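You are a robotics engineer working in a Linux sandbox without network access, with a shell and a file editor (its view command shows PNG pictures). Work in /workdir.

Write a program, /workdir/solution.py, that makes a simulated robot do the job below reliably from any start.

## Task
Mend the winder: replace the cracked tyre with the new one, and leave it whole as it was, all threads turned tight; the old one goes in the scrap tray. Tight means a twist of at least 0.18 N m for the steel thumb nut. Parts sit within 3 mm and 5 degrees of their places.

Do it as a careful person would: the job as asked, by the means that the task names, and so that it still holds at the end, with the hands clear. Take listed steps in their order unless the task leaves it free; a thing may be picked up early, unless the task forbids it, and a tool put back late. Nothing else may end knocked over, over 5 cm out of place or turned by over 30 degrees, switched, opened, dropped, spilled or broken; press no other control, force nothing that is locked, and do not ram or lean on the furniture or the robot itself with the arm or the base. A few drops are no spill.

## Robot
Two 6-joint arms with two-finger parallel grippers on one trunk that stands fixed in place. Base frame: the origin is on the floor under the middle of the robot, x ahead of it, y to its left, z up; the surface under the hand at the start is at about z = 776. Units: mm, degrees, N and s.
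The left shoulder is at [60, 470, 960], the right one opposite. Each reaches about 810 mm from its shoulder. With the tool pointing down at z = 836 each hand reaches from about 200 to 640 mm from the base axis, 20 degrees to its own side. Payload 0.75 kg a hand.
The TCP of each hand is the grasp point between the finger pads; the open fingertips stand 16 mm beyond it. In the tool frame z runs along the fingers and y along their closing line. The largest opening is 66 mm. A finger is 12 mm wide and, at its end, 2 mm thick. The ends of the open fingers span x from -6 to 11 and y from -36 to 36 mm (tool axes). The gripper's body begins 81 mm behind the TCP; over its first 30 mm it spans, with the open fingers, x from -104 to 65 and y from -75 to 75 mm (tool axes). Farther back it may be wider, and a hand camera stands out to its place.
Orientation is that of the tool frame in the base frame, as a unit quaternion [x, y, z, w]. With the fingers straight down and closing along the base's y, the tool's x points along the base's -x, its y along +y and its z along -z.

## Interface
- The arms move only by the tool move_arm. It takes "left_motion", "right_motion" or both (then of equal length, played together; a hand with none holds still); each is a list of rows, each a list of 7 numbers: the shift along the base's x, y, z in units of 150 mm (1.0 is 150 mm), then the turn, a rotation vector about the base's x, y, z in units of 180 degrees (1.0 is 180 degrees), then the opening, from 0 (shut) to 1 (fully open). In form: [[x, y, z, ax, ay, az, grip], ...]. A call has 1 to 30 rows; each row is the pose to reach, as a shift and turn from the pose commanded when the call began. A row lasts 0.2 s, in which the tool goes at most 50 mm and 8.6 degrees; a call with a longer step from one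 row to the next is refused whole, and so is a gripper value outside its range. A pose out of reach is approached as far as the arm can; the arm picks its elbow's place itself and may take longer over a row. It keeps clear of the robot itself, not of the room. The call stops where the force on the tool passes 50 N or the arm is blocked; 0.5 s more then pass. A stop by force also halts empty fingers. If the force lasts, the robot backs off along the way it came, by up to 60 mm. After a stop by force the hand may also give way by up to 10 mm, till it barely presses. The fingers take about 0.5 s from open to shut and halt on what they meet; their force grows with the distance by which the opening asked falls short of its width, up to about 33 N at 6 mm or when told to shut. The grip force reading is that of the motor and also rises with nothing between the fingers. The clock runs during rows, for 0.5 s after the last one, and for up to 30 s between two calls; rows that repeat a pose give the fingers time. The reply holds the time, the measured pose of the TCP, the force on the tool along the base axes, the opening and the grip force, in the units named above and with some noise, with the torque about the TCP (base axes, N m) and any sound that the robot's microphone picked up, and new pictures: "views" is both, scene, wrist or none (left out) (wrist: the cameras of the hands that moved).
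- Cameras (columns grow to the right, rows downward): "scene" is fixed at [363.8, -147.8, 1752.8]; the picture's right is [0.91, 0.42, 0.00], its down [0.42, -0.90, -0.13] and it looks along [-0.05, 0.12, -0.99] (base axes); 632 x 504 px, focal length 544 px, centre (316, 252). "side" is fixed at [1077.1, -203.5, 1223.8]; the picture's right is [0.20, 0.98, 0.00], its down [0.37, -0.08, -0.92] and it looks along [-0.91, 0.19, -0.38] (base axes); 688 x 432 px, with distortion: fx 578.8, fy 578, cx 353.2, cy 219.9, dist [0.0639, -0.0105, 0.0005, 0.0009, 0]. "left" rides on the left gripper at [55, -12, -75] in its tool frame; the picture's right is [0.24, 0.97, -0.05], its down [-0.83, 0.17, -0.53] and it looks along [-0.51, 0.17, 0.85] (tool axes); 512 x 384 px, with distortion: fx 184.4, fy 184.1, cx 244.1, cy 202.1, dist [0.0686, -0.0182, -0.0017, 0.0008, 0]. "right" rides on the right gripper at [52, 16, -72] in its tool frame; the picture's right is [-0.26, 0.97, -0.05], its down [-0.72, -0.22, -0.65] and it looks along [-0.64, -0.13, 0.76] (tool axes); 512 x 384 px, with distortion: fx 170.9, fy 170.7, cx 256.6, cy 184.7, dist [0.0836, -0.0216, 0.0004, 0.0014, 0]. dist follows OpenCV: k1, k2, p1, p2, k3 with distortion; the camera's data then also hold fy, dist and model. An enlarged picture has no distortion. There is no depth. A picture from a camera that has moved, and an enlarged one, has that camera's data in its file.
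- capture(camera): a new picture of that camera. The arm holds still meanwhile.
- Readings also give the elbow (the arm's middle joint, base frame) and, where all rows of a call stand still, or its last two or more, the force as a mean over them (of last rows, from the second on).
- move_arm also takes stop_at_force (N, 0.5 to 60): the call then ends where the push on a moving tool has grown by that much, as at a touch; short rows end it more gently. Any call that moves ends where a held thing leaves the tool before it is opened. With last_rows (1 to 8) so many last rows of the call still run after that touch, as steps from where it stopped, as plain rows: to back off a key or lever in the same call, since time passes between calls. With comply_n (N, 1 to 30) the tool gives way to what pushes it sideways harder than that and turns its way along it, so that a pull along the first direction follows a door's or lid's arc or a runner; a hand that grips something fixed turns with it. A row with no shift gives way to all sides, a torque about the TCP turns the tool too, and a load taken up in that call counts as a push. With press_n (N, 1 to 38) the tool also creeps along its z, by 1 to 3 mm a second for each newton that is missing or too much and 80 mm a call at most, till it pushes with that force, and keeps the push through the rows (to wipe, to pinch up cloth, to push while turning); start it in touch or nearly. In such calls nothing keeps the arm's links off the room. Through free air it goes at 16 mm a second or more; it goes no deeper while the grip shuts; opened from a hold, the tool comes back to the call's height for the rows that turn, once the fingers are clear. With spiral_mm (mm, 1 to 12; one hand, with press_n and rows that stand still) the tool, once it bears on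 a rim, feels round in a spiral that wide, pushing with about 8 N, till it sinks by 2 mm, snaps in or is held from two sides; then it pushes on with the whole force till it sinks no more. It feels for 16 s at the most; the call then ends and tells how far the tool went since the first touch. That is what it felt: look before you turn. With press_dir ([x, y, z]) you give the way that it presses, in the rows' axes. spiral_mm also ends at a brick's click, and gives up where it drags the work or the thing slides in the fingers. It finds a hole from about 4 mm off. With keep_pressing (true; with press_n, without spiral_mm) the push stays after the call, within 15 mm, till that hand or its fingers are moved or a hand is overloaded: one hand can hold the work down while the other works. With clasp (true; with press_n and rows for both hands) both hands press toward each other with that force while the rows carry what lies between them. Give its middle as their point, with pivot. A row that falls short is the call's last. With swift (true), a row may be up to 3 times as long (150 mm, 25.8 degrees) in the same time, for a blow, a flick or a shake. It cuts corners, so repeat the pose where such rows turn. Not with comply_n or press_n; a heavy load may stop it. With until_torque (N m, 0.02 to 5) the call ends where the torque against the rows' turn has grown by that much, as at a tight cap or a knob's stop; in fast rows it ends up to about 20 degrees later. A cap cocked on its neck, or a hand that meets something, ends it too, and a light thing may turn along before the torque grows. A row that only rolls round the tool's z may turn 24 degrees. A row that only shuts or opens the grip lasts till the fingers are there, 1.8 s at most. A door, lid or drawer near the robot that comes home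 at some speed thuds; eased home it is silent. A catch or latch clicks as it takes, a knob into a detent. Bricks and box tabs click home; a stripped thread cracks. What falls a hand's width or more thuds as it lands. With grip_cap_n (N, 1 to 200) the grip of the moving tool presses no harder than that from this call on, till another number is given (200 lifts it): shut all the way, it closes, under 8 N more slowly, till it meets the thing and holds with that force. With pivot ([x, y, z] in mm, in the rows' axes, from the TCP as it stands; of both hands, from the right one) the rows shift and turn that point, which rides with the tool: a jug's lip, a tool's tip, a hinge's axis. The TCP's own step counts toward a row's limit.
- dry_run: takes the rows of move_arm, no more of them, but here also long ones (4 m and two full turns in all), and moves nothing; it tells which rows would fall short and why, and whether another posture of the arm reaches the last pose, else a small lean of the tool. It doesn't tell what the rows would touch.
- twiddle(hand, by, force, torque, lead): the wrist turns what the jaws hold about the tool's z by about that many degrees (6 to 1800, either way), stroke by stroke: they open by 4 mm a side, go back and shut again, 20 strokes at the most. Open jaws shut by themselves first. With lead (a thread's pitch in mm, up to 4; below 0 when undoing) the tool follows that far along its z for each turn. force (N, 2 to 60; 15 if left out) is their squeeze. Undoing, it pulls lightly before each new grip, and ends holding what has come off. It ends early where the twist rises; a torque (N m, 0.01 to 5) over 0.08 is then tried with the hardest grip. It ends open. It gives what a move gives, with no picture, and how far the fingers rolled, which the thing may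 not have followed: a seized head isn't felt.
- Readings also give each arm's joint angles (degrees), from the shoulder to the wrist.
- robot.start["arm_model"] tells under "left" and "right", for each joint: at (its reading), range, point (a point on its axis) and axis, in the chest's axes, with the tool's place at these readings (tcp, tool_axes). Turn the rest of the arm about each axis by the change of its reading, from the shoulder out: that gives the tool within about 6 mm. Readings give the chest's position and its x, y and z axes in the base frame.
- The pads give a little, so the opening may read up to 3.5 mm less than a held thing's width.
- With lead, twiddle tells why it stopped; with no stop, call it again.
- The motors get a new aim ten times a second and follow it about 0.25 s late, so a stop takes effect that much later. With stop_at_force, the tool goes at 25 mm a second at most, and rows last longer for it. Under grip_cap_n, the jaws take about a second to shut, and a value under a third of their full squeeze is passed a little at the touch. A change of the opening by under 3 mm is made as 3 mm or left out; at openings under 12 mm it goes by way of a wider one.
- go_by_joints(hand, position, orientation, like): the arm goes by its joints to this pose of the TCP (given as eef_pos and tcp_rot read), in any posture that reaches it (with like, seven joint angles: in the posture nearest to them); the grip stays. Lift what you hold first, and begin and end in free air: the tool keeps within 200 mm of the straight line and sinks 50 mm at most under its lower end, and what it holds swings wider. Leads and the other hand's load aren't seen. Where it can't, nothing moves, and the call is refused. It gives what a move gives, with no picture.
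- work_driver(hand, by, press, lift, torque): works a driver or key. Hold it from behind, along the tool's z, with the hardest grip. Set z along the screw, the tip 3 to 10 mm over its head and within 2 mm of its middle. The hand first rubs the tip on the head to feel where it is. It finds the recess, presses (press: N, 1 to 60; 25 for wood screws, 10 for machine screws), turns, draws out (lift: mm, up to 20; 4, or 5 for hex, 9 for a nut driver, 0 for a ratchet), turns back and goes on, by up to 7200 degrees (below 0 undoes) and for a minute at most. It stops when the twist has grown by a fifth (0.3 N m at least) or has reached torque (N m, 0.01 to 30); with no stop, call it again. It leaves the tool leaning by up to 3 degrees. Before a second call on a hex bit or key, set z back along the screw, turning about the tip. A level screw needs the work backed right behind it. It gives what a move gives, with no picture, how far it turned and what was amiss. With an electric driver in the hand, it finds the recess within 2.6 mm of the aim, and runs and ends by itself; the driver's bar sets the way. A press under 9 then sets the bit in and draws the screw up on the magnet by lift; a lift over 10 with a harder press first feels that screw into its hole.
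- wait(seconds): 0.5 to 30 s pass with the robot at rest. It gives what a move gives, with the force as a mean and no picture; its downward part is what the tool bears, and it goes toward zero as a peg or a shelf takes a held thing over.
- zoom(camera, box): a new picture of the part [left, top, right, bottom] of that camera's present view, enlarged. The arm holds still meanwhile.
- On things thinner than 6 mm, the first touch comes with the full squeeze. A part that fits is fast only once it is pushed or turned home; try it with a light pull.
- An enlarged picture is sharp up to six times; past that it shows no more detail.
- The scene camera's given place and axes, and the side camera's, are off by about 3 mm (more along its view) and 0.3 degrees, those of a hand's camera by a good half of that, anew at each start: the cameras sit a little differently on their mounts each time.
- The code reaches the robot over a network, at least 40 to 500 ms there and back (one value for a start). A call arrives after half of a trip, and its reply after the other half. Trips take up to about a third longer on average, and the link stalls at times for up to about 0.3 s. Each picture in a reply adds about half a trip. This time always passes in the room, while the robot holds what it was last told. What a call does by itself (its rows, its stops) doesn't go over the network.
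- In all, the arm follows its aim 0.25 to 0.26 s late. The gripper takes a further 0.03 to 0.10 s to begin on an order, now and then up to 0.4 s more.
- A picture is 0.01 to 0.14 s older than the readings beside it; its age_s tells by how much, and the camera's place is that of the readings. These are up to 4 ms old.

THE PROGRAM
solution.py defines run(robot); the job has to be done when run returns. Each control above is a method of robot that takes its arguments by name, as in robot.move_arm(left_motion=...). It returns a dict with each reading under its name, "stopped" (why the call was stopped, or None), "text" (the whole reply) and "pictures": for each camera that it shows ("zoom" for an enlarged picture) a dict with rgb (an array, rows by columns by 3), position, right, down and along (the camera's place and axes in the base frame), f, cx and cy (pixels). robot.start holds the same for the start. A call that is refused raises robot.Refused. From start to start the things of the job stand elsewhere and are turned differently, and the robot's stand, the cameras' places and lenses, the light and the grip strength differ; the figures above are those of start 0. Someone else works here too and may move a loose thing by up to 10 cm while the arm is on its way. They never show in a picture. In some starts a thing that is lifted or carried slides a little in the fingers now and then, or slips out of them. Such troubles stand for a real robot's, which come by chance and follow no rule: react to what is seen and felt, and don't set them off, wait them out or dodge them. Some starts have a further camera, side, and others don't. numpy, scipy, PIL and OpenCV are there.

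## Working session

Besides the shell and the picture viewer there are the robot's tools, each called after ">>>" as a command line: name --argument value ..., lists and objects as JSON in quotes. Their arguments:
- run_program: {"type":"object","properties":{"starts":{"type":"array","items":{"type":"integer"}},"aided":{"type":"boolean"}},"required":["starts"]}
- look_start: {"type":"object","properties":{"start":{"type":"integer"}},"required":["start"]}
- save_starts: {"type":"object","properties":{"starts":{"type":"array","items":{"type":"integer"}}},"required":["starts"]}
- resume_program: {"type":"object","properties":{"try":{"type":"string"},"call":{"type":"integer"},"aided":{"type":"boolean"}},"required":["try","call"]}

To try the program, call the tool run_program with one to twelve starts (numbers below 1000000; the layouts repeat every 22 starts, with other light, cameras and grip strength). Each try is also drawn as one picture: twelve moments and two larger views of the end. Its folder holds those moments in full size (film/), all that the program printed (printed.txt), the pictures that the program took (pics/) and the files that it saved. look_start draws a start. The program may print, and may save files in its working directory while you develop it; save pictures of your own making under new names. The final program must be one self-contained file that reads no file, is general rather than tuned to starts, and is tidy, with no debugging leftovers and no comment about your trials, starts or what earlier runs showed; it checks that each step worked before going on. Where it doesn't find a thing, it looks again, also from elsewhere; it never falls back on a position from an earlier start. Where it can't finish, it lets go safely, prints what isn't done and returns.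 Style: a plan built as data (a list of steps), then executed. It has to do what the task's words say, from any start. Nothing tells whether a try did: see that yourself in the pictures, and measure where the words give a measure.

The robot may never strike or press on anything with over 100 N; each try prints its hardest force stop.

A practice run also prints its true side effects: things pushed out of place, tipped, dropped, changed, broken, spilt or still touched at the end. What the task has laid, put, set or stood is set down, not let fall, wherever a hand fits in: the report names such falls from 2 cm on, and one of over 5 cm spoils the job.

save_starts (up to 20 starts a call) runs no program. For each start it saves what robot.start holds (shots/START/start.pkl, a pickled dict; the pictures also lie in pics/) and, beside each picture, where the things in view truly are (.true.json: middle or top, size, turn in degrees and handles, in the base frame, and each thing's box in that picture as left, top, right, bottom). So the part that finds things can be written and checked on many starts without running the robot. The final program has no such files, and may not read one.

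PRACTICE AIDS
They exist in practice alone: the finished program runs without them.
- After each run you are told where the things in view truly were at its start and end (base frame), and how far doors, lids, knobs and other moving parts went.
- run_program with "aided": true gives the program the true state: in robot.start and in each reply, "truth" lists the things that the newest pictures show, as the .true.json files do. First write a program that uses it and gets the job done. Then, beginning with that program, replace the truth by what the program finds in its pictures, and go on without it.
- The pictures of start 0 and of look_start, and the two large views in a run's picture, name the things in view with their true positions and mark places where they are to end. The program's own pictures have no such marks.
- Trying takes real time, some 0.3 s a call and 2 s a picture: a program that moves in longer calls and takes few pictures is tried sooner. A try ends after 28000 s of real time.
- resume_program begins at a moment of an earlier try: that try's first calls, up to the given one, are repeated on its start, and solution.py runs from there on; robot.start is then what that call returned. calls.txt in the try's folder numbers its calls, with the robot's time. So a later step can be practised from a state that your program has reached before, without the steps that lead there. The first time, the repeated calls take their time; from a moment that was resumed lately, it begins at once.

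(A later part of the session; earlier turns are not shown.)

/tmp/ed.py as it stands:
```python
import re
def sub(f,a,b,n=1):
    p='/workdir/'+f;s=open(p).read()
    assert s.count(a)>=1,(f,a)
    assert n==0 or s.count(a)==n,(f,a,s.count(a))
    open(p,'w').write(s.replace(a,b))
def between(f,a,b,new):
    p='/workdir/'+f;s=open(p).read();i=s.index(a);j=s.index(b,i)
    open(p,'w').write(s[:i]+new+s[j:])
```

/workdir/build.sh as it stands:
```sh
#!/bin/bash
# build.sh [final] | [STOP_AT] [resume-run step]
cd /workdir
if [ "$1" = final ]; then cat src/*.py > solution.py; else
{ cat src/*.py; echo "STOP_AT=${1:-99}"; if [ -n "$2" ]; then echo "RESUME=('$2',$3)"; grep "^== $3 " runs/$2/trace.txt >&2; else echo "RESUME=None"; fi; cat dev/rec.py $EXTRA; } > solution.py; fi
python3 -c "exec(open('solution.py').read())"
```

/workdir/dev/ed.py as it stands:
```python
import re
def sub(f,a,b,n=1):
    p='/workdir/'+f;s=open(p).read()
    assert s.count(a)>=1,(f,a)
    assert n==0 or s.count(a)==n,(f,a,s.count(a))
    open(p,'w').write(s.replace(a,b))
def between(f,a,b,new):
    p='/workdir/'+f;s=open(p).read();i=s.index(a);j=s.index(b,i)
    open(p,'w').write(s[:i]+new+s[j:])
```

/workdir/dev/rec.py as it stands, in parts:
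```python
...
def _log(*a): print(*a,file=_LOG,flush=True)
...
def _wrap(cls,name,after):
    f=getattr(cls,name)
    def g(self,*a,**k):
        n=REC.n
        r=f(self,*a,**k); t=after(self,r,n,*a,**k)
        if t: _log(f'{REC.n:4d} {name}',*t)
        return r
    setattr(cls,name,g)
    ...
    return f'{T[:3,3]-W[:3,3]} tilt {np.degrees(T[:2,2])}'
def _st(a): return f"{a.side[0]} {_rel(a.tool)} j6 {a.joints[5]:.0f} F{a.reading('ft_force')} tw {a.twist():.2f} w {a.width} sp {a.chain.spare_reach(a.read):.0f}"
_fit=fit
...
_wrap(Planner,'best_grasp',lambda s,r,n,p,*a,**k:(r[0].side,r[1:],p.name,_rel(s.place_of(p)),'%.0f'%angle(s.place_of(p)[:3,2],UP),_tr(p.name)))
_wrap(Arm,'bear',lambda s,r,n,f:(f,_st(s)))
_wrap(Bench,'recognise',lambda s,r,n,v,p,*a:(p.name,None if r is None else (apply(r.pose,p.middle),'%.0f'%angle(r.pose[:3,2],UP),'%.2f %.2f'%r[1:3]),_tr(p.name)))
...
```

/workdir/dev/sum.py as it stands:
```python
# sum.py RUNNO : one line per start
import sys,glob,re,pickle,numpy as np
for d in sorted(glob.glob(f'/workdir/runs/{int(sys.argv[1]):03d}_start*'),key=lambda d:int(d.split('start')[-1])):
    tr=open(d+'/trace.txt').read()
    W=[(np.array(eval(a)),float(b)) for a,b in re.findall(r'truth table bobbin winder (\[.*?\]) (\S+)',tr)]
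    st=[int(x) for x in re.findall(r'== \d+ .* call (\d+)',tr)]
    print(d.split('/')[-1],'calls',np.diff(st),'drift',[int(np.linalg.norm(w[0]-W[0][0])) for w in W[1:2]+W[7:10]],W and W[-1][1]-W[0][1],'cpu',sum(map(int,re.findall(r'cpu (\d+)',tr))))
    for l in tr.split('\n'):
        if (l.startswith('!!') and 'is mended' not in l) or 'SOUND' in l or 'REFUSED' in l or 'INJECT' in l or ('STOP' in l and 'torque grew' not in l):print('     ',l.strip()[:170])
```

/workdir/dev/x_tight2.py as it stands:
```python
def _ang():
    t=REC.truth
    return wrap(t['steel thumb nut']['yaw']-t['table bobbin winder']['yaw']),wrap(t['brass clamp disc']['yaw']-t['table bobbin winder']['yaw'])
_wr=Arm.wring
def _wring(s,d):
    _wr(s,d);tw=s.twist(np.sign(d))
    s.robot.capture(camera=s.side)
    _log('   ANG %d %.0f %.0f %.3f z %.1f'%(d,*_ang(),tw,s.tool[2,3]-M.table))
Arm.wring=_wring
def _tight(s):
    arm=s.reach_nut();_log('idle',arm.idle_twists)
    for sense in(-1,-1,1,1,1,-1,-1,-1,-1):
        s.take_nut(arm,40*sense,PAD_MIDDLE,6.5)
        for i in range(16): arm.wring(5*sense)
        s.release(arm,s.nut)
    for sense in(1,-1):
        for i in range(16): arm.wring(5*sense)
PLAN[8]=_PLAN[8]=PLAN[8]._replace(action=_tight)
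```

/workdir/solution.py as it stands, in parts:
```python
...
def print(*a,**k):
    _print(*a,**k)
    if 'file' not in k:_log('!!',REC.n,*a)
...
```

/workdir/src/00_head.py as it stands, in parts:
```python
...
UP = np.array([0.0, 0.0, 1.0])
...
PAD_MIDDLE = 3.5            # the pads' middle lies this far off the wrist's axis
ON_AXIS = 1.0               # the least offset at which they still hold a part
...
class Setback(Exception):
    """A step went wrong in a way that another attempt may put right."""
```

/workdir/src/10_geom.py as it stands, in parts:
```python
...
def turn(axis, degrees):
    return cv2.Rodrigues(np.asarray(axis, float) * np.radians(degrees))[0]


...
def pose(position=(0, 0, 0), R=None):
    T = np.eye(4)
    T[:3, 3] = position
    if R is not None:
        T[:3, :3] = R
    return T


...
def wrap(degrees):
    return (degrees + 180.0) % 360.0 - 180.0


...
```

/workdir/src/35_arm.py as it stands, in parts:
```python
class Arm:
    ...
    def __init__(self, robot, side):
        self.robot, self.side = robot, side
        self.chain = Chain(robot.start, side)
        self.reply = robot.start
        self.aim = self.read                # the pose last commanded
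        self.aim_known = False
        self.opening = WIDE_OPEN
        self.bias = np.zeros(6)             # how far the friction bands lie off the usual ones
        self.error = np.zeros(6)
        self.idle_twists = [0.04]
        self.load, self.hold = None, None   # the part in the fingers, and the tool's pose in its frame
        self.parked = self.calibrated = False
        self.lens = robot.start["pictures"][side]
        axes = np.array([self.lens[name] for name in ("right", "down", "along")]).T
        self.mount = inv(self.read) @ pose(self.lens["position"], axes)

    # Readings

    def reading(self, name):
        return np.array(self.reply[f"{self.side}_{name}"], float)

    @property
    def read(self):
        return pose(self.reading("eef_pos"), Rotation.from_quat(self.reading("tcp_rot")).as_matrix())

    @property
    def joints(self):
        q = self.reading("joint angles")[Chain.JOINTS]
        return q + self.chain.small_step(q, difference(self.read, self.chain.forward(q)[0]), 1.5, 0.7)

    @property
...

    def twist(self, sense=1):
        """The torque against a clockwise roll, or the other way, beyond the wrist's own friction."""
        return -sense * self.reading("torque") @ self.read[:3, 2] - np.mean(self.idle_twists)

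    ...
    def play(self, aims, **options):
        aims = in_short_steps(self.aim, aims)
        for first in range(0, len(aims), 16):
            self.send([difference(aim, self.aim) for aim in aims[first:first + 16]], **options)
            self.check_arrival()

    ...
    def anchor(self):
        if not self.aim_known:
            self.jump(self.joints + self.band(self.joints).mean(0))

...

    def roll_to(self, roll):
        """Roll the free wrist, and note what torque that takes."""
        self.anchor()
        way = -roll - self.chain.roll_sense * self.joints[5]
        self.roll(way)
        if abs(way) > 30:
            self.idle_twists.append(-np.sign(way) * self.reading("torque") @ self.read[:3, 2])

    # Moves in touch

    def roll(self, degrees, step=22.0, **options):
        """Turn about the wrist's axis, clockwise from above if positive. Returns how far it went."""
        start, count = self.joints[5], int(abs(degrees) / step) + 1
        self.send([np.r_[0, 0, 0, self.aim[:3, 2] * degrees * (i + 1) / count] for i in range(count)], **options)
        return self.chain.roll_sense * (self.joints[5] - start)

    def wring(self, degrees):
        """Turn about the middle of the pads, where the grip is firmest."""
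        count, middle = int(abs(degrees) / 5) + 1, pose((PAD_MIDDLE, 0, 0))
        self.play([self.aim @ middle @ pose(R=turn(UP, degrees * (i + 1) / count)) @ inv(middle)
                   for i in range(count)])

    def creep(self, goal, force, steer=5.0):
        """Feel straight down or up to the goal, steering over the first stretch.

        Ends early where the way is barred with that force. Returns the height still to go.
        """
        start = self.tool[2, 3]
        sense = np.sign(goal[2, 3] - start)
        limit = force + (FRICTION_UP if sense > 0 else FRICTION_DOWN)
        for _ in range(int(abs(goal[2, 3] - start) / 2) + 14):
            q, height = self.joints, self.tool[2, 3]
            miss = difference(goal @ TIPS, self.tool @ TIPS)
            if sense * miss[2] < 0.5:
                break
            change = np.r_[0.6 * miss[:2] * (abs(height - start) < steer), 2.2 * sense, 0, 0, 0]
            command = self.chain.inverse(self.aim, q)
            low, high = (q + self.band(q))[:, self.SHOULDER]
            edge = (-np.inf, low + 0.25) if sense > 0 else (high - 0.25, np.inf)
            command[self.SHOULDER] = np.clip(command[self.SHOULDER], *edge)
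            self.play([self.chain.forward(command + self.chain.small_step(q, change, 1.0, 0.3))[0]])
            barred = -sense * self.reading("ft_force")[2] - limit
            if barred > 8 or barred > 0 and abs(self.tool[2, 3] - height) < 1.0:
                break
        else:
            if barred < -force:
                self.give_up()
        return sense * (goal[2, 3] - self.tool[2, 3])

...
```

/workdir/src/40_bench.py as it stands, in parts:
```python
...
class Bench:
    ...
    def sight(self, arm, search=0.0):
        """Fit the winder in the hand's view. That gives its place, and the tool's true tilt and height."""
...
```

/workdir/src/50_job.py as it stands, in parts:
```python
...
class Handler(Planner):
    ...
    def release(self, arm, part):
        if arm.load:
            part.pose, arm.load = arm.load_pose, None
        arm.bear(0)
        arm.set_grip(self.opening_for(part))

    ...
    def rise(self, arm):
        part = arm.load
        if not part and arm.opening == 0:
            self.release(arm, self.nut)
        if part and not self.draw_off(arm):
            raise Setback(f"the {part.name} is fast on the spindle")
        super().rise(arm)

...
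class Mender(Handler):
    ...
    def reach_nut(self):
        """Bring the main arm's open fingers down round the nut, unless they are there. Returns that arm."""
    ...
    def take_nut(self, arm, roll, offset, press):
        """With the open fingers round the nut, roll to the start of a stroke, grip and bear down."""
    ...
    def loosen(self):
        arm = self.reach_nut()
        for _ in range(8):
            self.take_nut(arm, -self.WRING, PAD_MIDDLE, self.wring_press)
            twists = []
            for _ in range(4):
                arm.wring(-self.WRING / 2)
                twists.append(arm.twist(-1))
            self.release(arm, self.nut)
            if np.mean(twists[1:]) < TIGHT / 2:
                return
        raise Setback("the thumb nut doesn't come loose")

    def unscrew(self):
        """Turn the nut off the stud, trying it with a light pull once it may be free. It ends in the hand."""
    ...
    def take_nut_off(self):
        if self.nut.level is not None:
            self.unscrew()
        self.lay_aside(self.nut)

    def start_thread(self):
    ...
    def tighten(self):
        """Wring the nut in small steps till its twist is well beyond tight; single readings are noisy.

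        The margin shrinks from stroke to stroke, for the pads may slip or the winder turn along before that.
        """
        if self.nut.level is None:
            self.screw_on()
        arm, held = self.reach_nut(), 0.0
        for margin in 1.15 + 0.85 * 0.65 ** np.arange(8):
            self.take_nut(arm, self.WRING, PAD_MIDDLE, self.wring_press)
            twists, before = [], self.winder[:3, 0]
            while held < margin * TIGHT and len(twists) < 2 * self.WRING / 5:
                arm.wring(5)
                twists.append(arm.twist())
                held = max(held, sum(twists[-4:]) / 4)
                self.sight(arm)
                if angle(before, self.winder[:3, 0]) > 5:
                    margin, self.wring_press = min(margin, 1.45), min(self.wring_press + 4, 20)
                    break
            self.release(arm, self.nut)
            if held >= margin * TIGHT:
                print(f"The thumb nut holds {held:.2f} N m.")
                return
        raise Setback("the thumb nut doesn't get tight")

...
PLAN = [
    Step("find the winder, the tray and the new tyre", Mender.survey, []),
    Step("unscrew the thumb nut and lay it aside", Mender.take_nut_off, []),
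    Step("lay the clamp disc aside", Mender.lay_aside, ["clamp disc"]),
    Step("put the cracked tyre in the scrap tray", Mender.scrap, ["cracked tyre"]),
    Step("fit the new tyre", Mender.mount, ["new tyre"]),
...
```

```bash
cd /workdir && python3 - <<'EOF'
exec(open('/workdir/dev/ed.py').read())
sub('src/35_arm.py','        self.idle_twists = [0.04]\n','        self.idle_twist = 0.0\n')
sub('src/35_arm.py',' - np.mean(self.idle_twists)',' - self.idle_twist')
between('src/35_arm.py','    def roll_to','    # Moves in touch','''    def roll_to(self, roll):
        self.anchor()
        self.roll(-roll - self.chain.roll_sense * self.joints[5])

    def tare(self, sense):
        """Note what torque it takes to roll the free wrist a small step this way."""
        twists = []
        for _ in range(8):
            self.play([self.aim @ pose(R=turn(UP, -5 * sense))] * 2 + [self.aim])
            twists.append(self.twist(sense))
        self.idle_twist += np.mean(twists)

''')
sub('src/50_job.py','''        arm = self.reach_nut()
        for _ in range(8):
''','''        arm = self.reach_nut()
        arm.tare(-1)
        for _ in range(8):
''')
sub('src/50_job.py','''        for margin in 1.15 + 0.85 * 0.65 ** np.arange(8):
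''','''        arm.tare(1)
        for margin in 1.2 + 0.6 * 0.65 ** np.arange(8):
''')
sub('src/50_job.py','min(margin, 1.45)','min(margin, 1.4)')
s=open('dev/rec.py').read()
s=s.replace("_wrap(Arm,'bear'","_wrap(Arm,'tare',lambda s,r,n,f:(f,'%.3f'%s.idle_twist))\n_wrap(Arm,'bear'")
open('dev/rec.py','w').write(s)
s=open('dev/x_tight2.py').read()
s=s[:s.index('def _tight')]+'''def _tight(s):
    arm=s.reach_nut();arm.tare(1);a0=None
    s.take_nut(arm,40,PAD_MIDDLE,6.5);a0=_ang()[0]
    for i in range(16):
        if wrap(a0-_ang()[0])>=UPTO:break
        arm.wring(5)
    s.release(arm,s.nut)
    s.take_nut(arm,-160,ON_AXIS,4);arm.roll(-320);s.release(arm,s.nut);s.sight(arm);_log('END',a0,_ang())
    s.rise(arm)
PLAN[8]=_PLAN[8]=PLAN[8]._replace(action=_tight)
UPTO=17
'''
open('dev/x_tight3.py','w').write(s)
EOF
EXTRA=dev/x_tight3.py ./build.sh 9 031_start228 8
```

```text
== 8 tighten the thumb nut call 464
```

>>> resume_program --try "031_start228" --call 464 --aided true

```text
start 228: the program ran to its end; ended at 705 s after 45 calls; force stops 0; side effects: bw nut was turned back after it was tightened; picture: runs/033_start228/film.png
truly, at the start (base frame, mm): table bobbin winder middle [418.0, -55.0, 808.0], turned -93.0 degrees; new tyre middle [450.0, -251.0, 789.0], turned 27.0 degrees; brass clamp disc middle [418.0, -66.0, 828.0], turned -93.0 degrees; steel thumb nut middle [418.0, -66.0, 838.0], turned -93.0 degrees; cracked tyre middle [418.0, -66.0, 819.0], turned -93.0 degrees; scrap top [449.0, 199.0, 780.0], turned 12.0 degrees; scrap tray middle [449.0, 199.0, 787.0], turned 12.0 degrees; spare tyre board middle [488.0, -239.0, 780.0], turned -88.0 degrees
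truly, at the end (base frame, mm): table bobbin winder middle [414.0, -61.0, 808.0], turned -93.0 degrees; new tyre middle [413.0, -72.0, 819.0], turned 44.0 degrees; brass clamp disc middle [414.0, -72.0, 828.0], turned -73.0 degrees; steel thumb nut middle [413.0, -72.0, 839.0], turned 37.0 degrees; cracked tyre middle [453.0, 198.0, 785.0], turned -71.0 degrees; scrap top [449.0, 198.0, 780.0], turned 12.0 degrees; spare tyre board middle [488.0, -239.0, 780.0], turned -88.0 degrees; paper ball middle [261.0, 664.0, 788.0], turned -31.0 degrees; scrap tray middle [449.0, 198.0, 787.0], turned 12.0 degrees; steel washer middle [752.0, -58.0, 778.0], turned 127.0 degrees; steel washer middle [793.0, -221.0, 778.0], turned 57.0 degrees; iron heat dial middle [652.0, 748.0, 862.0], turned to 0.0 degrees (shut 0.0, open 270.0); dotted tie cloth middle [682.0, 409.0, 789.0], its own corners [[519.0, 505.0, 790.0], [551.0, 285.0, 789.0], [828.0, 323.0, 789.0], [797.0, 542.0, 792.0]], 100% lying open
truly, parts that move: iron heat dial turns from 0 (shut) to 270 (open) degrees: 0 at the start, 0 to 0 on the way, 0 at the end
```

```bash
cd /workdir && grep "tare\|ANG\|END" runs/033_start228/trace.txt
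```

```text
 472 tare 1 0.011
   ANG 5 -171 23 -0.005 z 75.7
   ANG 5 -173 22 0.195 z 75.3
   ANG 5 -177 22 0.183 z 75.2
   ANG 5 178 21 0.226 z 75.3
   ANG 5 174 21 0.291 z 75.2
   ANG 5 170 20 0.230 z 75.1
END -171.0 (130.0, 20.0)
```

```bash
cd /workdir && python3 - <<'EOF'
s=open('dev/x_tight3.py').read()
s=s.replace('UPTO=17','UPTO=0').replace("    s.rise(arm)\n","""    s.rise(arm);arm.roll_to(40);arm.idle_twist=0
    for name,f in(('wring',lambda d:_wr(arm,d)),('roll',lambda d:arm.roll(d)),('roll2',lambda d:arm.roll(d,step=3))):
        for sense in(1,-1):
            t=[]
            for i in range(16): f(5*sense);t.append(arm.twist(sense))
            _log('IDLE',name,sense,'%.3f %.3f'%(np.mean(t),np.std(t)))
    for sense in(1,-1):
        t=[]
        for i in range(12): _wr(arm,-5*sense);_wr(arm,5*sense);t.append(arm.twist(sense))
        _log('IDLE alt',sense,'%.3f %.3f'%(np.mean(t),np.std(t)))
    arm.tare(1);arm.tare(-1)
""")
open('dev/x_tight3.py','w').write(s)
EOF
EXTRA=dev/x_tight3.py ./build.sh 9 031_start228 8
```

```text
== 8 tighten the thumb nut call 464
```

>>> resume_program --try "031_start228" --call 464 --aided true

```text
start 228: the program ran to its end; ended at 891 s after 197 calls; force stops 0; side effects: bw nut was turned back after it was tightened; picture: runs/034_start228/film.png
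truly, at the start (base frame, mm): table bobbin winder middle [418.0, -55.0, 808.0], turned -93.0 degrees; new tyre middle [450.0, -251.0, 789.0], turned 27.0 degrees; brass clamp disc middle [418.0, -66.0, 828.0], turned -93.0 degrees; steel thumb nut middle [418.0, -66.0, 838.0], turned -93.0 degrees; cracked tyre middle [418.0, -66.0, 819.0], turned -93.0 degrees; scrap top [449.0, 199.0, 780.0], turned 12.0 degrees; scrap tray middle [449.0, 199.0, 787.0], turned 12.0 degrees; spare tyre board middle [488.0, -239.0, 780.0], turned -88.0 degrees
truly, at the end (base frame, mm): table bobbin winder middle [414.0, -61.0, 808.0], turned -93.0 degrees; new tyre middle [413.0, -72.0, 819.0], turned 46.0 degrees; brass clamp disc middle [413.0, -72.0, 828.0], turned -70.0 degrees; steel thumb nut middle [413.0, -72.0, 839.0], turned 43.0 degrees; cracked tyre middle [453.0, 198.0, 785.0], turned -71.0 degrees; scrap top [449.0, 198.0, 780.0], turned 12.0 degrees; spare tyre board middle [488.0, -239.0, 780.0], turned -88.0 degrees; paper ball middle [261.0, 664.0, 788.0], turned -31.0 degrees; scrap tray middle [449.0, 198.0, 787.0], turned 12.0 degrees; steel washer middle [752.0, -58.0, 778.0], turned 127.0 degrees; steel washer middle [793.0, -221.0, 778.0], turned 57.0 degrees; iron heat dial middle [652.0, 748.0, 862.0], turned to 0.0 degrees (shut 0.0, open 270.0); dotted tie cloth middle [682.0, 409.0, 789.0], its own corners [[519.0, 505.0, 790.0], [551.0, 285.0, 789.0], [828.0, 323.0, 789.0], [797.0, 542.0, 792.0]], 100% lying open
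truly, parts that move: iron heat dial turns from 0 (shut) to 270 (open) degrees: 0 at the start, 0 to 0 on the way, 0 at the end
```

```bash
cd /workdir && grep "tare\|ANG\|END\|IDLE" runs/034_start228/trace.txt
```

```text
 472 tare 1 0.011
END -171.0 (136.0, 23.0)
IDLE wring 1 0.036 0.022
IDLE wring -1 0.025 0.019
IDLE roll 1 0.024 0.026
IDLE roll -1 0.012 0.022
IDLE roll2 1 0.027 0.018
IDLE roll2 -1 0.026 0.014
IDLE alt 1 0.018 0.023
IDLE alt -1 0.022 0.018
 653 tare 1 0.010
 661 tare -1 0.019
```

```bash
cd /workdir && python3 - <<'EOF'
exec(open('/workdir/dev/ed.py').read())
between('src/35_arm.py','    def tare','    # Moves in touch','''    def tare(self, sense):
        """Note what torque it takes to wring the empty hand this way."""
        self.roll_to(20 * sense)
        self.idle_twist += np.mean([self.wring(5 * sense) for _ in range(8)])

''')
between('src/35_arm.py','    def twist','    @property\n    def tool','')
between('src/35_arm.py','    def wring','    def creep','''    def wring(self, degrees):
        """Turn about the middle of the pads, where the grip is firmest. Returns the twist that this meets."""
        count, middle = int(abs(degrees) / 5) + 1, pose((PAD_MIDDLE, 0, 0))
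        self.play([self.aim @ middle @ pose(R=turn(UP, degrees * (i + 1) / count)) @ inv(middle)
                   for i in range(count)])
        return -np.sign(degrees) * self.reading("torque") @ self.read[:3, 2] - self.idle_twist

''')
sub('src/35_arm.py','        self.idle_twist = 0.0\n','        self.idle_twist = 0.0               # the wrist\'s own friction\n')
sub('src/50_job.py','''            twists = []
            for _ in range(4):
                arm.wring(-self.WRING / 2)
                twists.append(arm.twist(-1))
''','''            twists = [arm.wring(-self.WRING / 2) for _ in range(4)]
''')
sub('src/50_job.py','''                arm.wring(5)
                twists.append(arm.twist())
''','''                twists.append(arm.wring(5))
''')
sub('src/50_job.py','''        self.unscrew()
        raise Setback("the thumb nut doesn't run down")
''','''        if not near:
            self.unscrew()
            raise Setback("the thumb nut doesn't run down")
''')
s=open('dev/rec.py').read()
s=s.replace("tw {a.twist():.2f}","tw {-a.reading('torque')@a.read[:3,2]-a.idle_twist:.2f}")
open('dev/rec.py','w').write(s)
EOF
grep -n "twist(" src/*.py; ./build.sh
```

```text
(no output)
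```

>>> run_program --starts '[330,331,332,333,334,335,336,337,338,339,340,341]'

```text
start 330: the program ran to its end; ended at 696 s after 602 calls; force stops 0; side effects: none; picture: runs/035_start330/film.png
truly, at the start (base frame, mm): table bobbin winder middle [397.0, -50.0, 808.0], turned -40.0 degrees; new tyre middle [471.0, -271.0, 789.0], turned 9.0 degrees; brass clamp disc middle [406.0, -57.0, 829.0], turned -40.0 degrees; steel thumb nut middle [406.0, -57.0, 840.0], turned -40.0 degrees; cracked tyre middle [406.0, -57.0, 819.0], turned -40.0 degrees; scrap top [472.0, 136.0, 780.0], turned 100.0 degrees; scrap tray middle [472.0, 136.0, 787.0], turned 100.0 degrees; spare tyre board middle [467.0, -257.0, 779.0], turned 72.0 degrees
truly, at the end (base frame, mm): table bobbin winder middle [399.0, -53.0, 808.0], turned -43.0 degrees; new tyre middle [408.0, -61.0, 819.0], turned 86.0 degrees; brass clamp disc middle [408.0, -60.0, 828.0], turned -40.0 degrees; steel thumb nut middle [407.0, -61.0, 839.0], turned 131.0 degrees; cracked tyre middle [471.0, 137.0, 785.0], turned -27.0 degrees; scrap top [472.0, 136.0, 780.0], turned 100.0 degrees; paper ball middle [385.0, 682.0, 787.0], turned -42.0 degrees; tailors chalk middle [555.0, -646.0, 779.0], turned -47.0 degrees; spare tyre board middle [466.0, -254.0, 779.0], turned 71.0 degrees; steel ruler middle [616.0, -453.0, 776.0], turned 124.0 degrees
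The thumb nut holds 0.29 N m.
The winder is mended.

start 331: the program ran to its end; ended at 665 s after 600 calls; force stops 0; side effects: none; picture: runs/035_start331/film.png
truly, at the start (base frame, mm): table bobbin winder middle [403.0, 29.0, 807.0], turned -141.0 degrees; new tyre middle [431.0, -165.0, 788.0], turned 9.0 degrees; brass clamp disc middle [394.0, 22.0, 827.0], turned -141.0 degrees; steel thumb nut middle [394.0, 22.0, 838.0], turned -141.0 degrees; cracked tyre middle [394.0, 22.0, 818.0], turned -141.0 degrees; scrap top [496.0, 206.0, 779.0], turned 114.0 degrees; spare tyre board middle [457.0, -169.0, 779.0], turned 43.0 degrees; scrap tray middle [496.0, 206.0, 786.0], turned 114.0 degrees
truly, at the end (base frame, mm): table bobbin winder middle [395.0, 39.0, 807.0], turned -150.0 degrees; new tyre middle [386.0, 34.0, 818.0], turned 23.0 degrees; brass clamp disc middle [385.0, 34.0, 827.0], turned 142.0 degrees; steel thumb nut middle [386.0, 34.0, 838.0], turned 68.0 degrees; cracked tyre middle [495.0, 208.0, 785.0], turned -159.0 degrees; scrap top [496.0, 206.0, 779.0], turned 114.0 degrees; tailors chalk middle [613.0, -585.0, 779.0], turned -99.0 degrees; steel ruler middle [636.0, -402.0, 776.0], turned 126.0 degrees; scrap tray middle [496.0, 206.0, 786.0], turned 114.0 degrees; spare tyre board middle [457.0, -169.0, 779.0], turned 43.0 degrees
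The thumb nut holds 0.35 N m.
The winder is mended.

start 332: the program ran to its end; ended at 714 s after 602 calls; force stops 0; side effects: none; picture: runs/035_start332/film.png
truly, at the start (base frame, mm): table bobbin winder middle [461.0, -22.0, 812.0], turned -104.0 degrees; new tyre middle [469.0, -190.0, 792.0], turned -176.0 degrees; brass clamp disc middle [458.0, -33.0, 832.0], turned -104.0 degrees; steel thumb nut middle [458.0, -33.0, 844.0], turned -104.0 degrees; cracked tyre middle [458.0, -33.0, 823.0], turned -104.0 degrees; scrap top [521.0, 194.0, 783.0], turned -106.0 degrees; scrap tray middle [521.0, 194.0, 791.0], turned -106.0 degrees; spare tyre board middle [472.0, -250.0, 783.0], turned -119.0 degrees
truly, at the end (base frame, mm): table bobbin winder middle [455.0, -29.0, 812.0], turned -104.0 degrees; new tyre middle [452.0, -40.0, 823.0], turned -167.0 degrees; brass clamp disc middle [452.0, -41.0, 832.0], turned -61.0 degrees; steel thumb nut middle [452.0, -41.0, 843.0], turned -154.0 degrees; cracked tyre middle [524.0, 193.0, 788.0], turned -82.0 degrees; scrap top [523.0, 193.0, 783.0], turned -106.0 degrees; spare tyre board middle [468.0, -245.0, 783.0], turned -118.0 degrees; tailors chalk middle [600.0, -712.0, 783.0], turned -107.0 degrees; steel ruler middle [657.0, -423.0, 779.0], turned 121.0 degrees
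put the clamp disc back: the clamp disc is not where it was
The thumb nut holds 0.35 N m.
The winder is mended.

start 333: the program ran to its end; ended at 687 s after 551 calls; force stops 0; side effects: none; picture: runs/035_start333/film.png
truly, at the start (base frame, mm): table bobbin winder middle [433.0, 37.0, 804.0], turned -68.0 degrees; new tyre middle [376.0, 261.0, 784.0], turned 53.0 degrees; brass clamp disc middle [437.0, 26.0, 826.0], turned -68.0 degrees; steel thumb nut middle [437.0, 26.0, 837.0], turned -68.0 degrees; cracked tyre middle [437.0, 26.0, 816.0], turned -68.0 degrees; scrap top [354.0, -227.0, 774.0], turned -90.0 degrees; scrap tray middle [354.0, -227.0, 781.0], turned -90.0 degrees; spare tyre board middle [399.0, 244.0, 774.0], turned -108.0 degrees; steel washer middle [670.0, -61.0, 773.0], turned 121.0 degrees
truly, at the end (base frame, mm): table bobbin winder middle [422.0, 48.0, 804.0], turned -71.0 degrees; new tyre middle [427.0, 37.0, 816.0], turned 32.0 degrees; brass clamp disc middle [427.0, 36.0, 826.0], turned -77.0 degrees; steel thumb nut middle [426.0, 37.0, 837.0], turned 8.0 degrees; cracked tyre middle [353.0, -227.0, 780.0], turned -89.0 degrees; scrap top [358.0, -230.0, 774.0], turned -91.0 degrees; spare tyre board middle [399.0, 244.0, 774.0], turned -108.0 degrees; scrap tray middle [358.0, -230.0, 781.0], turned -91.0 degrees; steel ruler middle [586.0, -400.0, 771.0], turned 128.0 degrees; tailors chalk middle [614.0, -646.0, 774.0], turned -33.0 degrees; pressing mat middle [674.0, 414.0, 777.0], turned -88.0 degrees
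truly, parts that move: iron heat dial turns from 0 (shut) to 270 (open) degrees: 0 at the start, 0 to 0 on the way, 0 at the end
The thumb nut holds 0.35 N m.
The winder is mended.

start 334: the program ran to its end; ended at 699 s after 528 calls; force stops 0; side effects: none; picture: runs/035_start334/film.png
truly, at the start (base frame, mm): table bobbin winder middle [410.0, -122.0, 811.0], turned -99.0 degrees; new tyre middle [396.0, 79.0, 790.0], turned 133.0 degrees; brass clamp disc middle [408.0, -134.0, 832.0], turned -99.0 degrees; steel thumb nut middle [408.0, -134.0, 843.0], turned -99.0 degrees; cracked tyre middle [408.0, -134.0, 822.0], turned -99.0 degrees; scrap top [387.0, -368.0, 781.0], turned -63.0 degrees; spare tyre board middle [386.0, 115.0, 781.0], turned -94.0 degrees; scrap tray middle [387.0, -368.0, 787.0], turned -63.0 degrees
truly, at the end (base frame, mm): table bobbin winder middle [404.0, -130.0, 811.0], turned -99.0 degrees; new tyre middle [402.0, -142.0, 822.0], turned 114.0 degrees; brass clamp disc middle [402.0, -142.0, 832.0], turned -90.0 degrees; steel thumb nut middle [402.0, -142.0, 843.0], turned -122.0 degrees; cracked tyre middle [385.0, -369.0, 786.0], turned -126.0 degrees; scrap top [387.0, -368.0, 781.0], turned -63.0 degrees; scrap tray middle [387.0, -368.0, 787.0], turned -63.0 degrees; steel ruler middle [617.0, -520.0, 777.0], turned 128.0 degrees; iron heat dial middle [702.0, 558.0, 866.0], turned to 0.0 degrees (shut 0.0, open 270.0); tailors chalk middle [634.0, -713.0, 780.0], turned -89.0 degrees; iron middle [686.0, 559.0, 863.0], turned -3.0 degrees; silicone iron rest middle [686.0, 559.0, 780.0], turned -93.0 degrees
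truly, parts that move: iron heat dial turns from 0 (shut) to 270 (open) degrees: 0 at the start, 0 to 0 on the way, 0 at the end
The thumb nut holds 0.34 N m.
The winder is mended.

start 335: the program ran to its end; ended at 819 s after 623 calls; force stops 0; side effects: none; picture: runs/035_start335/film.png
truly, at the start (base frame, mm): table bobbin winder middle [408.0, -9.0, 808.0], turned -82.0 degrees; new tyre middle [495.0, 213.0, 789.0], turned 35.0 degrees; brass clamp disc middle [410.0, -21.0, 829.0], turned -82.0 degrees; steel thumb nut middle [410.0, -21.0, 840.0], turned -82.0 degrees; cracked tyre middle [410.0, -21.0, 819.0], turned -82.0 degrees; scrap top [447.0, -215.0, 780.0], turned -118.0 degrees; scrap tray middle [447.0, -215.0, 787.0], turned -118.0 degrees; spare tyre board middle [528.0, 197.0, 780.0], turned -90.0 degrees
truly, at the end (base frame, mm): table bobbin winder middle [408.0, -13.0, 808.0], turned -80.0 degrees; new tyre middle [410.0, -25.0, 819.0], turned -26.0 degrees; brass clamp disc middle [410.0, -25.0, 829.0], turned -80.0 degrees; steel thumb nut middle [410.0, -25.0, 840.0], turned -27.0 degrees; cracked tyre middle [443.0, -212.0, 785.0], turned -98.0 degrees; scrap top [443.0, -210.0, 780.0], turned -118.0 degrees; tailors chalk middle [578.0, -654.0, 779.0], turned -86.0 degrees; scrap tray middle [443.0, -210.0, 787.0], turned -118.0 degrees; steel ruler middle [629.0, -428.0, 776.0], turned 120.0 degrees
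lay the clamp disc aside: something has been put on the free place
The thumb nut holds 0.30 N m.
The winder is mended.

start 336: the program ran to its end; ended at 899 s after 657 calls; force stops 0; side effects: none; picture: runs/035_start336/film.png
truly, at the start (base frame, mm): table bobbin winder middle [347.0, -80.0, 804.0], turned -91.0 degrees; new tyre middle [360.0, 152.0, 781.0], turned 38.0 degrees; brass clamp disc middle [346.0, -92.0, 825.0], turned -91.0 degrees; steel thumb nut middle [346.0, -92.0, 836.0], turned -91.0 degrees; cracked tyre middle [346.0, -92.0, 815.0], turned -91.0 degrees; scrap top [360.0, -283.0, 775.0], turned -63.0 degrees; scrap tray middle [360.0, -283.0, 781.0], turned -63.0 degrees; spare tyre board middle [413.0, 104.0, 775.0], turned -79.0 degrees; steel ruler middle [571.0, -501.0, 771.0], turned 127.0 degrees; steel washer middle [681.0, -330.0, 773.0], turned 50.0 degrees; steel washer middle [660.0, -163.0, 773.0], turned 120.0 degrees; pen cap middle [709.0, -491.0, 776.0], turned -60.0 degrees
truly, at the end (base frame, mm): table bobbin winder middle [338.0, -94.0, 804.0], turned -92.0 degrees; new tyre middle [338.0, -106.0, 815.0], turned 159.0 degrees; brass clamp disc middle [338.0, -106.0, 825.0], turned -65.0 degrees; steel thumb nut middle [338.0, -106.0, 836.0], turned -177.0 degrees; cracked tyre middle [357.0, -285.0, 780.0], turned -112.0 degrees; scrap top [360.0, -283.0, 775.0], turned -63.0 degrees; scrap tray middle [360.0, -283.0, 781.0], turned -63.0 degrees; steel ruler middle [571.0, -501.0, 771.0], turned 127.0 degrees
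truly, parts that move: iron heat dial turns from 0 (shut) to 270 (open) degrees: 0 at the start, 0 to 0 on the way, 0 at the end
screw the thumb nut on: the thumb nut slipped out of the fingers
The thumb nut holds 0.34 N m.
The winder is mended.

start 337: the program ran to its end; ended at 746 s after 528 calls; force stops 0; side effects: none; picture: runs/035_start337/film.png
truly, at the start (base frame, mm): table bobbin winder middle [403.0, 89.0, 822.0], turned -103.0 degrees; new tyre middle [483.0, 266.0, 795.0], turned 27.0 degrees; brass clamp disc middle [400.0, 77.0, 843.0], turned -103.0 degrees; steel thumb nut middle [400.0, 77.0, 854.0], turned -103.0 degrees; cracked tyre middle [400.0, 77.0, 833.0], turned -103.0 degrees; scrap top [462.0, -168.0, 794.0], turned -88.0 degrees; spare tyre board middle [419.0, 320.0, 793.0], turned -122.0 degrees; scrap tray middle [462.0, -168.0, 801.0], turned -88.0 degrees
truly, at the end (base frame, mm): table bobbin winder middle [392.0, 101.0, 822.0], turned -107.0 degrees; new tyre middle [389.0, 89.0, 833.0], turned -8.0 degrees; brass clamp disc middle [389.0, 89.0, 843.0], turned 173.0 degrees; steel thumb nut middle [389.0, 90.0, 854.0], turned -14.0 degrees; cracked tyre middle [464.0, -167.0, 799.0], turned -129.0 degrees; scrap top [462.0, -168.0, 794.0], turned -88.0 degrees; spare tyre board middle [419.0, 320.0, 793.0], turned -122.0 degrees; tailors chalk middle [638.0, -546.0, 793.0], turned -66.0 degrees; scrap tray middle [462.0, -168.0, 801.0], turned -88.0 degrees
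The thumb nut holds 0.33 N m.
The winder is mended.

start 338: the program ran to its end; ended at 597 s after 512 calls; force stops 0; side effects: none; picture: runs/035_start338/film.png
truly, at the start (base frame, mm): table bobbin winder middle [418.0, -55.0, 808.0], turned -93.0 degrees; new tyre middle [450.0, -251.0, 789.0], turned 27.0 degrees; brass clamp disc middle [418.0, -66.0, 828.0], turned -93.0 degrees; steel thumb nut middle [418.0, -66.0, 838.0], turned -93.0 degrees; cracked tyre middle [418.0, -66.0, 819.0], turned -93.0 degrees; scrap top [449.0, 199.0, 780.0], turned 12.0 degrees; scrap tray middle [449.0, 199.0, 787.0], turned 12.0 degrees; spare tyre board middle [488.0, -239.0, 780.0], turned -88.0 degrees
truly, at the end (base frame, mm): table bobbin winder middle [412.0, -60.0, 808.0], turned -95.0 degrees; new tyre middle [412.0, -71.0, 818.0], turned 44.0 degrees; brass clamp disc middle [412.0, -71.0, 828.0], turned -122.0 degrees; steel thumb nut middle [412.0, -71.0, 838.0], turned -10.0 degrees; cracked tyre middle [450.0, 198.0, 785.0], turned -72.0 degrees; scrap top [450.0, 198.0, 780.0], turned 12.0 degrees; spare tyre board middle [488.0, -239.0, 780.0], turned -88.0 degrees; scrap tray middle [450.0, 198.0, 787.0], turned 12.0 degrees; dotted tie cloth middle [682.0, 409.0, 789.0], its own corners [[519.0, 505.0, 790.0], [551.0, 285.0, 789.0], [828.0, 323.0, 789.0], [797.0, 542.0, 792.0]], 100% lying open
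truly, parts that move: iron heat dial turns from 0 (shut) to 270 (open) degrees: 0 at the start, 0 to 0 on the way, 0 at the end
put the clamp disc back: the clamp disc is not where it was
The thumb nut holds 0.36 N m.
The winder is mended.

start 339: the program ran to its end; ended at 657 s after 530 calls; force stops 0; side effects: none; picture: runs/035_start339/film.png
truly, at the start (base frame, mm): table bobbin winder middle [425.0, -26.0, 823.0], turned -88.0 degrees; new tyre middle [550.0, 206.0, 795.0], turned -166.0 degrees; brass clamp disc middle [426.0, -38.0, 843.0], turned -88.0 degrees; steel thumb nut middle [426.0, -38.0, 854.0], turned -88.0 degrees; cracked tyre middle [426.0, -38.0, 834.0], turned -88.0 degrees; scrap top [418.0, -258.0, 794.0], turned -112.0 degrees; spare tyre board middle [473.0, 222.0, 794.0], turned 103.0 degrees; scrap tray middle [418.0, -258.0, 800.0], turned -112.0 degrees
truly, at the end (base frame, mm): table bobbin winder middle [421.0, -33.0, 823.0], turned -87.0 degrees; new tyre middle [421.0, -45.0, 834.0], turned 69.0 degrees; brass clamp disc middle [422.0, -45.0, 843.0], turned -23.0 degrees; steel thumb nut middle [422.0, -45.0, 854.0], turned 119.0 degrees; cracked tyre middle [419.0, -258.0, 799.0], turned -105.0 degrees; scrap top [418.0, -258.0, 794.0], turned -112.0 degrees; paper ball middle [480.0, 696.0, 802.0], turned -46.0 degrees; scrap tray middle [418.0, -258.0, 800.0], turned -112.0 degrees; tailors chalk middle [567.0, -703.0, 793.0], turned -89.0 degrees; steel ruler middle [620.0, -454.0, 790.0], turned 119.0 degrees; spare tyre board middle [473.0, 222.0, 794.0], turned 103.0 degrees
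The thumb nut holds 0.33 N m.
The winder is mended.

start 340: the program ran to its end; ended at 637 s after 492 calls; force stops 0; side effects: none; picture: runs/035_start340/film.png
truly, at the start (base frame, mm): table bobbin winder middle [349.0, 26.0, 810.0], turned -90.0 degrees; new tyre middle [458.0, -172.0, 792.0], turned 70.0 degrees; brass clamp disc middle [349.0, 15.0, 830.0], turned -90.0 degrees; steel thumb nut middle [349.0, 15.0, 841.0], turned -90.0 degrees; cracked tyre middle [349.0, 15.0, 821.0], turned -90.0 degrees; scrap top [389.0, 234.0, 783.0], turned 72.0 degrees; spare tyre board middle [430.0, -194.0, 783.0], turned -93.0 degrees; scrap tray middle [389.0, 234.0, 790.0], turned 72.0 degrees
truly, at the end (base frame, mm): table bobbin winder middle [340.0, 40.0, 810.0], turned -91.0 degrees; new tyre middle [340.0, 30.0, 821.0], turned 90.0 degrees; brass clamp disc middle [339.0, 29.0, 830.0], turned -113.0 degrees; steel thumb nut middle [340.0, 29.0, 841.0], turned 80.0 degrees; cracked tyre middle [389.0, 234.0, 788.0], turned -68.0 degrees; scrap top [389.0, 234.0, 783.0], turned 72.0 degrees; scrap tray middle [389.0, 234.0, 790.0], turned 72.0 degrees; spare tyre board middle [430.0, -194.0, 783.0], turned -93.0 degrees; tailors chalk middle [654.0, -535.0, 782.0], turned -89.0 degrees; steel ruler middle [627.0, -361.0, 779.0], turned 129.0 degrees; dotted tie cloth middle [676.0, 452.0, 792.0], its own corners [[523.0, 562.0, 792.0], [535.0, 340.0, 792.0], [814.0, 352.0, 792.0], [803.0, 573.0, 795.0]], 100% lying open
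truly, parts that move: iron heat dial turns from 0 (shut) to 270 (open) degrees: 0 at the start, 0 to 0 on the way, 0 at the end
The thumb nut holds 0.34 N m.
The winder is mended.

start 341: the program ran to its end; ended at 612 s after 547 calls; force stops 0; side effects: none; picture: runs/035_start341/film.png
truly, at the start (base frame, mm): table bobbin winder middle [405.0, -138.0, 823.0], turned -99.0 degrees; new tyre middle [461.0, 94.0, 802.0], turned -138.0 degrees; brass clamp disc middle [403.0, -150.0, 844.0], turned -99.0 degrees; steel thumb nut middle [403.0, -150.0, 856.0], turned -99.0 degrees; cracked tyre middle [403.0, -150.0, 834.0], turned -99.0 degrees; scrap top [403.0, -350.0, 793.0], turned -80.0 degrees; spare tyre board middle [493.0, 65.0, 793.0], turned -81.0 degrees; scrap tray middle [403.0, -350.0, 800.0], turned -80.0 degrees
truly, at the end (base frame, mm): table bobbin winder middle [398.0, -144.0, 823.0], turned -100.0 degrees; new tyre middle [396.0, -155.0, 834.0], turned -131.0 degrees; brass clamp disc middle [396.0, -155.0, 844.0], turned -107.0 degrees; steel thumb nut middle [396.0, -156.0, 855.0], turned -113.0 degrees; cracked tyre middle [402.0, -351.0, 799.0], turned -123.0 degrees; scrap top [403.0, -350.0, 793.0], turned -80.0 degrees; scrap tray middle [403.0, -350.0, 800.0], turned -80.0 degrees; steel ruler middle [602.0, -525.0, 790.0], turned 126.0 degrees; tailors chalk middle [532.0, -745.0, 793.0], turned -45.0 degrees
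The thumb nut holds 0.33 N m.
The winder is mended.
```

```bash
cd /workdir && rm -rf old/src_035 && cp -r src old/src_035 && python3 dev/sum.py 35 | grep -v "holds"; grep -h " tare" runs/035_start*/trace.txt | awk '{printf "%s:%s ", $3,$4}'; echo; for d in runs/035_start*; do echo "$(basename $d): $(grep -h "best_grasp" $d/trace.txt | sed -e 's/ *[0-9]* best_grasp \(.\)[a-z]* (\(.*\), \(.*\)) \(.\)[a-z]* \(.\).*/\4\5:\1\2,\3/' | tr '\n' ' ')"; done
```

```text
035_start330 calls [ 13 189  48  51  56  50 114  14  58   9] drift [] [] cpu 86
035_start331 calls [ 12 192  43  43  65  50 117   0  69   9] drift [] [] cpu 82
035_start332 calls [ 13 168  48  51  55  74 156   0  28   9] drift [] [] cpu 87
      !! 344 put the clamp disc back: the clamp disc is not where it was
035_start333 calls [ 13 166  44  49  48  55 114   0  53   9] drift [] [] cpu 79
035_start334 calls [ 13 162  48  41  49  49 116   0  41   9] drift [] [] cpu 77
035_start335 calls [ 12 187  51  44  59  60 125  15  61   9] drift [] [] cpu 84
      !! 232 lay the clamp disc aside: something has been put on the free place
035_start336 calls [ 13 184  46  43  56  50 219   0  37   9] drift [] [] cpu 189
      STOP stopped in row 10 (right hand): the held thing left the tool; the commanded pose is now the measured one
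      !! 409 screw the thumb nut on: the thumb nut slipped out of the fingers
035_start337 calls [ 13 168  49  53  47  47  96   0  46   9] drift [] [] cpu 81
035_start338 calls [ 13 151  44  55  47  60  94   0  39   9] drift [] [] cpu 89
      !! 319 put the clamp disc back: the clamp disc is not where it was
035_start339 calls [ 12 162  46  42  56  56 102   0  45   9] drift [] [] cpu 82
035_start340 calls [ 13 146  45  40  54  55  91   0  39   9] drift [] [] cpu 80
035_start341 calls [ 13 161  48  43  54  56 115   0  49   8] drift [] [] cpu 79
-1:0.027 1:0.039 -1:0.043 1:0.056 -1:0.030 1:0.030 -1:0.038 1:0.020 -1:0.024 1:0.023 -1:0.029 1:0.050 -1:0.036 1:0.010 -1:0.032 1:0.043 -1:0.037 1:0.007 -1:0.021 1:-0.002 -1:0.036 1:0.054 -1:0.050 1:0.018 
035_start330: cd:r32,0 cd:r32,0 ct:l0,20 ct:l0,16 nt:r0,0 nt:r0,0 cd:r-8,0 cd:r-16,0 tn:r0,0 tn:r0,0 
035_start331: cd:l24,0 cd:l24,0 ct:l32,0 ct:l32,0 nt:r0,8 nt:r0,8 cd:l32,0 cd:l64,4 tn:l0,0 tn:l0,0 
035_start332: cd:r0,4 cd:r0,4 ct:l0,20 ct:l0,20 nt:r0,4 nt:r0,4 cd:r-48,8 cd:r-64,4 cd:r0,4 cd:r-40,8 tn:r80,0 tn:r0,0 
035_start333: cd:l0,4 cd:l0,4 ct:r0,12 ct:r8,16 nt:l0,4 nt:l0,4 cd:l-8,4 cd:l0,4 tn:l0,0 tn:l0,0 
035_start334: cd:r0,0 cd:r0,0 ct:r0,0 ct:r0,0 nt:r0,20 nt:r0,20 cd:r0,0 cd:r-16,0 tn:r0,0 tn:r0,0 
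035_start335: cd:r0,0 cd:r0,0 ct:r0,0 ct:r0,0 nt:l0,12 nt:l0,12 cd:r0,0 cd:r-8,0 tn:r0,0 tn:r0,0 
035_start336: cd:r0,0 cd:r0,0 ct:r0,0 ct:r0,0 nt:l8,-4 nt:l16,-4 cd:r-16,0 cd:r-32,0 tn:r-24,0 tn:r-48,4 tn:l-40,44 tn:l-16,44 tn:r40,44 tn:r128,44 tn:r-8,0 tn:r-40,0 
035_start337: cd:l0,0 cd:l0,0 ct:r0,24 ct:r0,24 nt:l0,0 nt:l0,0 cd:l32,0 cd:l72,0 tn:l0,0 tn:l0,0 
035_start338: cd:r0,0 cd:r0,0 ct:l0,20 ct:l0,20 nt:r0,0 nt:r0,0 cd:r-16,0 cd:r-32,0 cd:r64,4 cd:r8,4 tn:r0,0 tn:r0,0 
035_start339: cd:r0,0 cd:r0,0 ct:r0,0 ct:r0,0 nt:l0,16 nt:l-136,-28 cd:r0,0 cd:r8,0 tn:r0,0 tn:r8,0 
035_start340: cd:l0,0 cd:l0,0 ct:l0,0 ct:l0,0 nt:r0,0 nt:r0,0 cd:l0,0 cd:l16,0 tn:l0,0 tn:l-80,4 
035_start341: cd:r0,0 cd:r0,0 ct:r0,0 ct:r0,0 nt:r0,36 nt:r0,36 cd:r-8,0 cd:r0,4 tn:r0,0 tn:r0,0 
```

View /workdir/runs/035_start336/film.png

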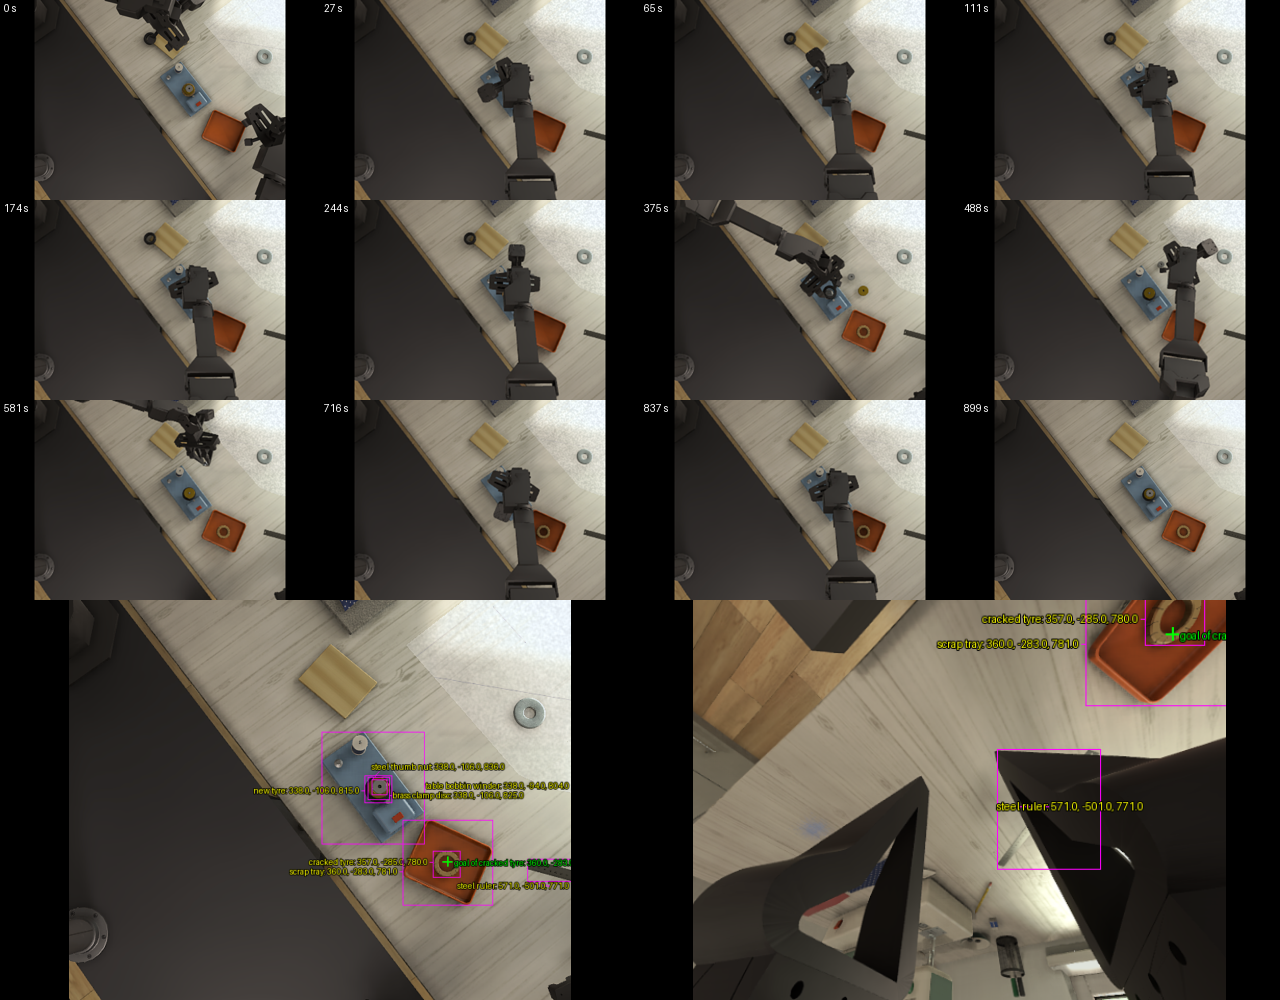

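```bash
cd /workdir && ./build.sh final && wc -l solution.py && awk 'length>120' solution.py | head; python3 - <<'EOF'
import ast,re,collections
src=open('/workdir/solution.py').read();t=ast.parse(src)
names=collections.Counter(re.findall(r'[A-Za-z_]\w*',src))
defs=[n.name for n in ast.walk(t) if isinstance(n,(ast.FunctionDef,ast.ClassDef))]+[x.id for n in ast.walk(t) if isinstance(n,ast.Assign) for y in n.targets for x in ast.walk(y) if isinstance(x,ast.Name)]+[x.attr for n in ast.walk(t) if isinstance(n,ast.Assign) for y in n.targets for x in ast.walk(y) if isinstance(x,ast.Attribute)]
print('unused',sorted({d for d in defs if names[d]<2}))
print(re.findall(r'.*(?:open\(|pickle|truth|print\().*',src))
EOF
grep -n -i "trial\|start [0-9]\|run [0-9]\|debug\|todo" solution.py; md5sum solution.py
```

```text
1791 solution.py
unused []
['                print(f"The thumb nut holds {held:.2f} N m.")', '            print(f"{step.what}: {setback}")', '            print("Not done: " + "; ".join(rest.what for rest in PLAN[number:-1] or [step]))', '    print("The winder is mended.")']
2dae6cf1110c36f8760baa4c38498ff9  solution.py
```

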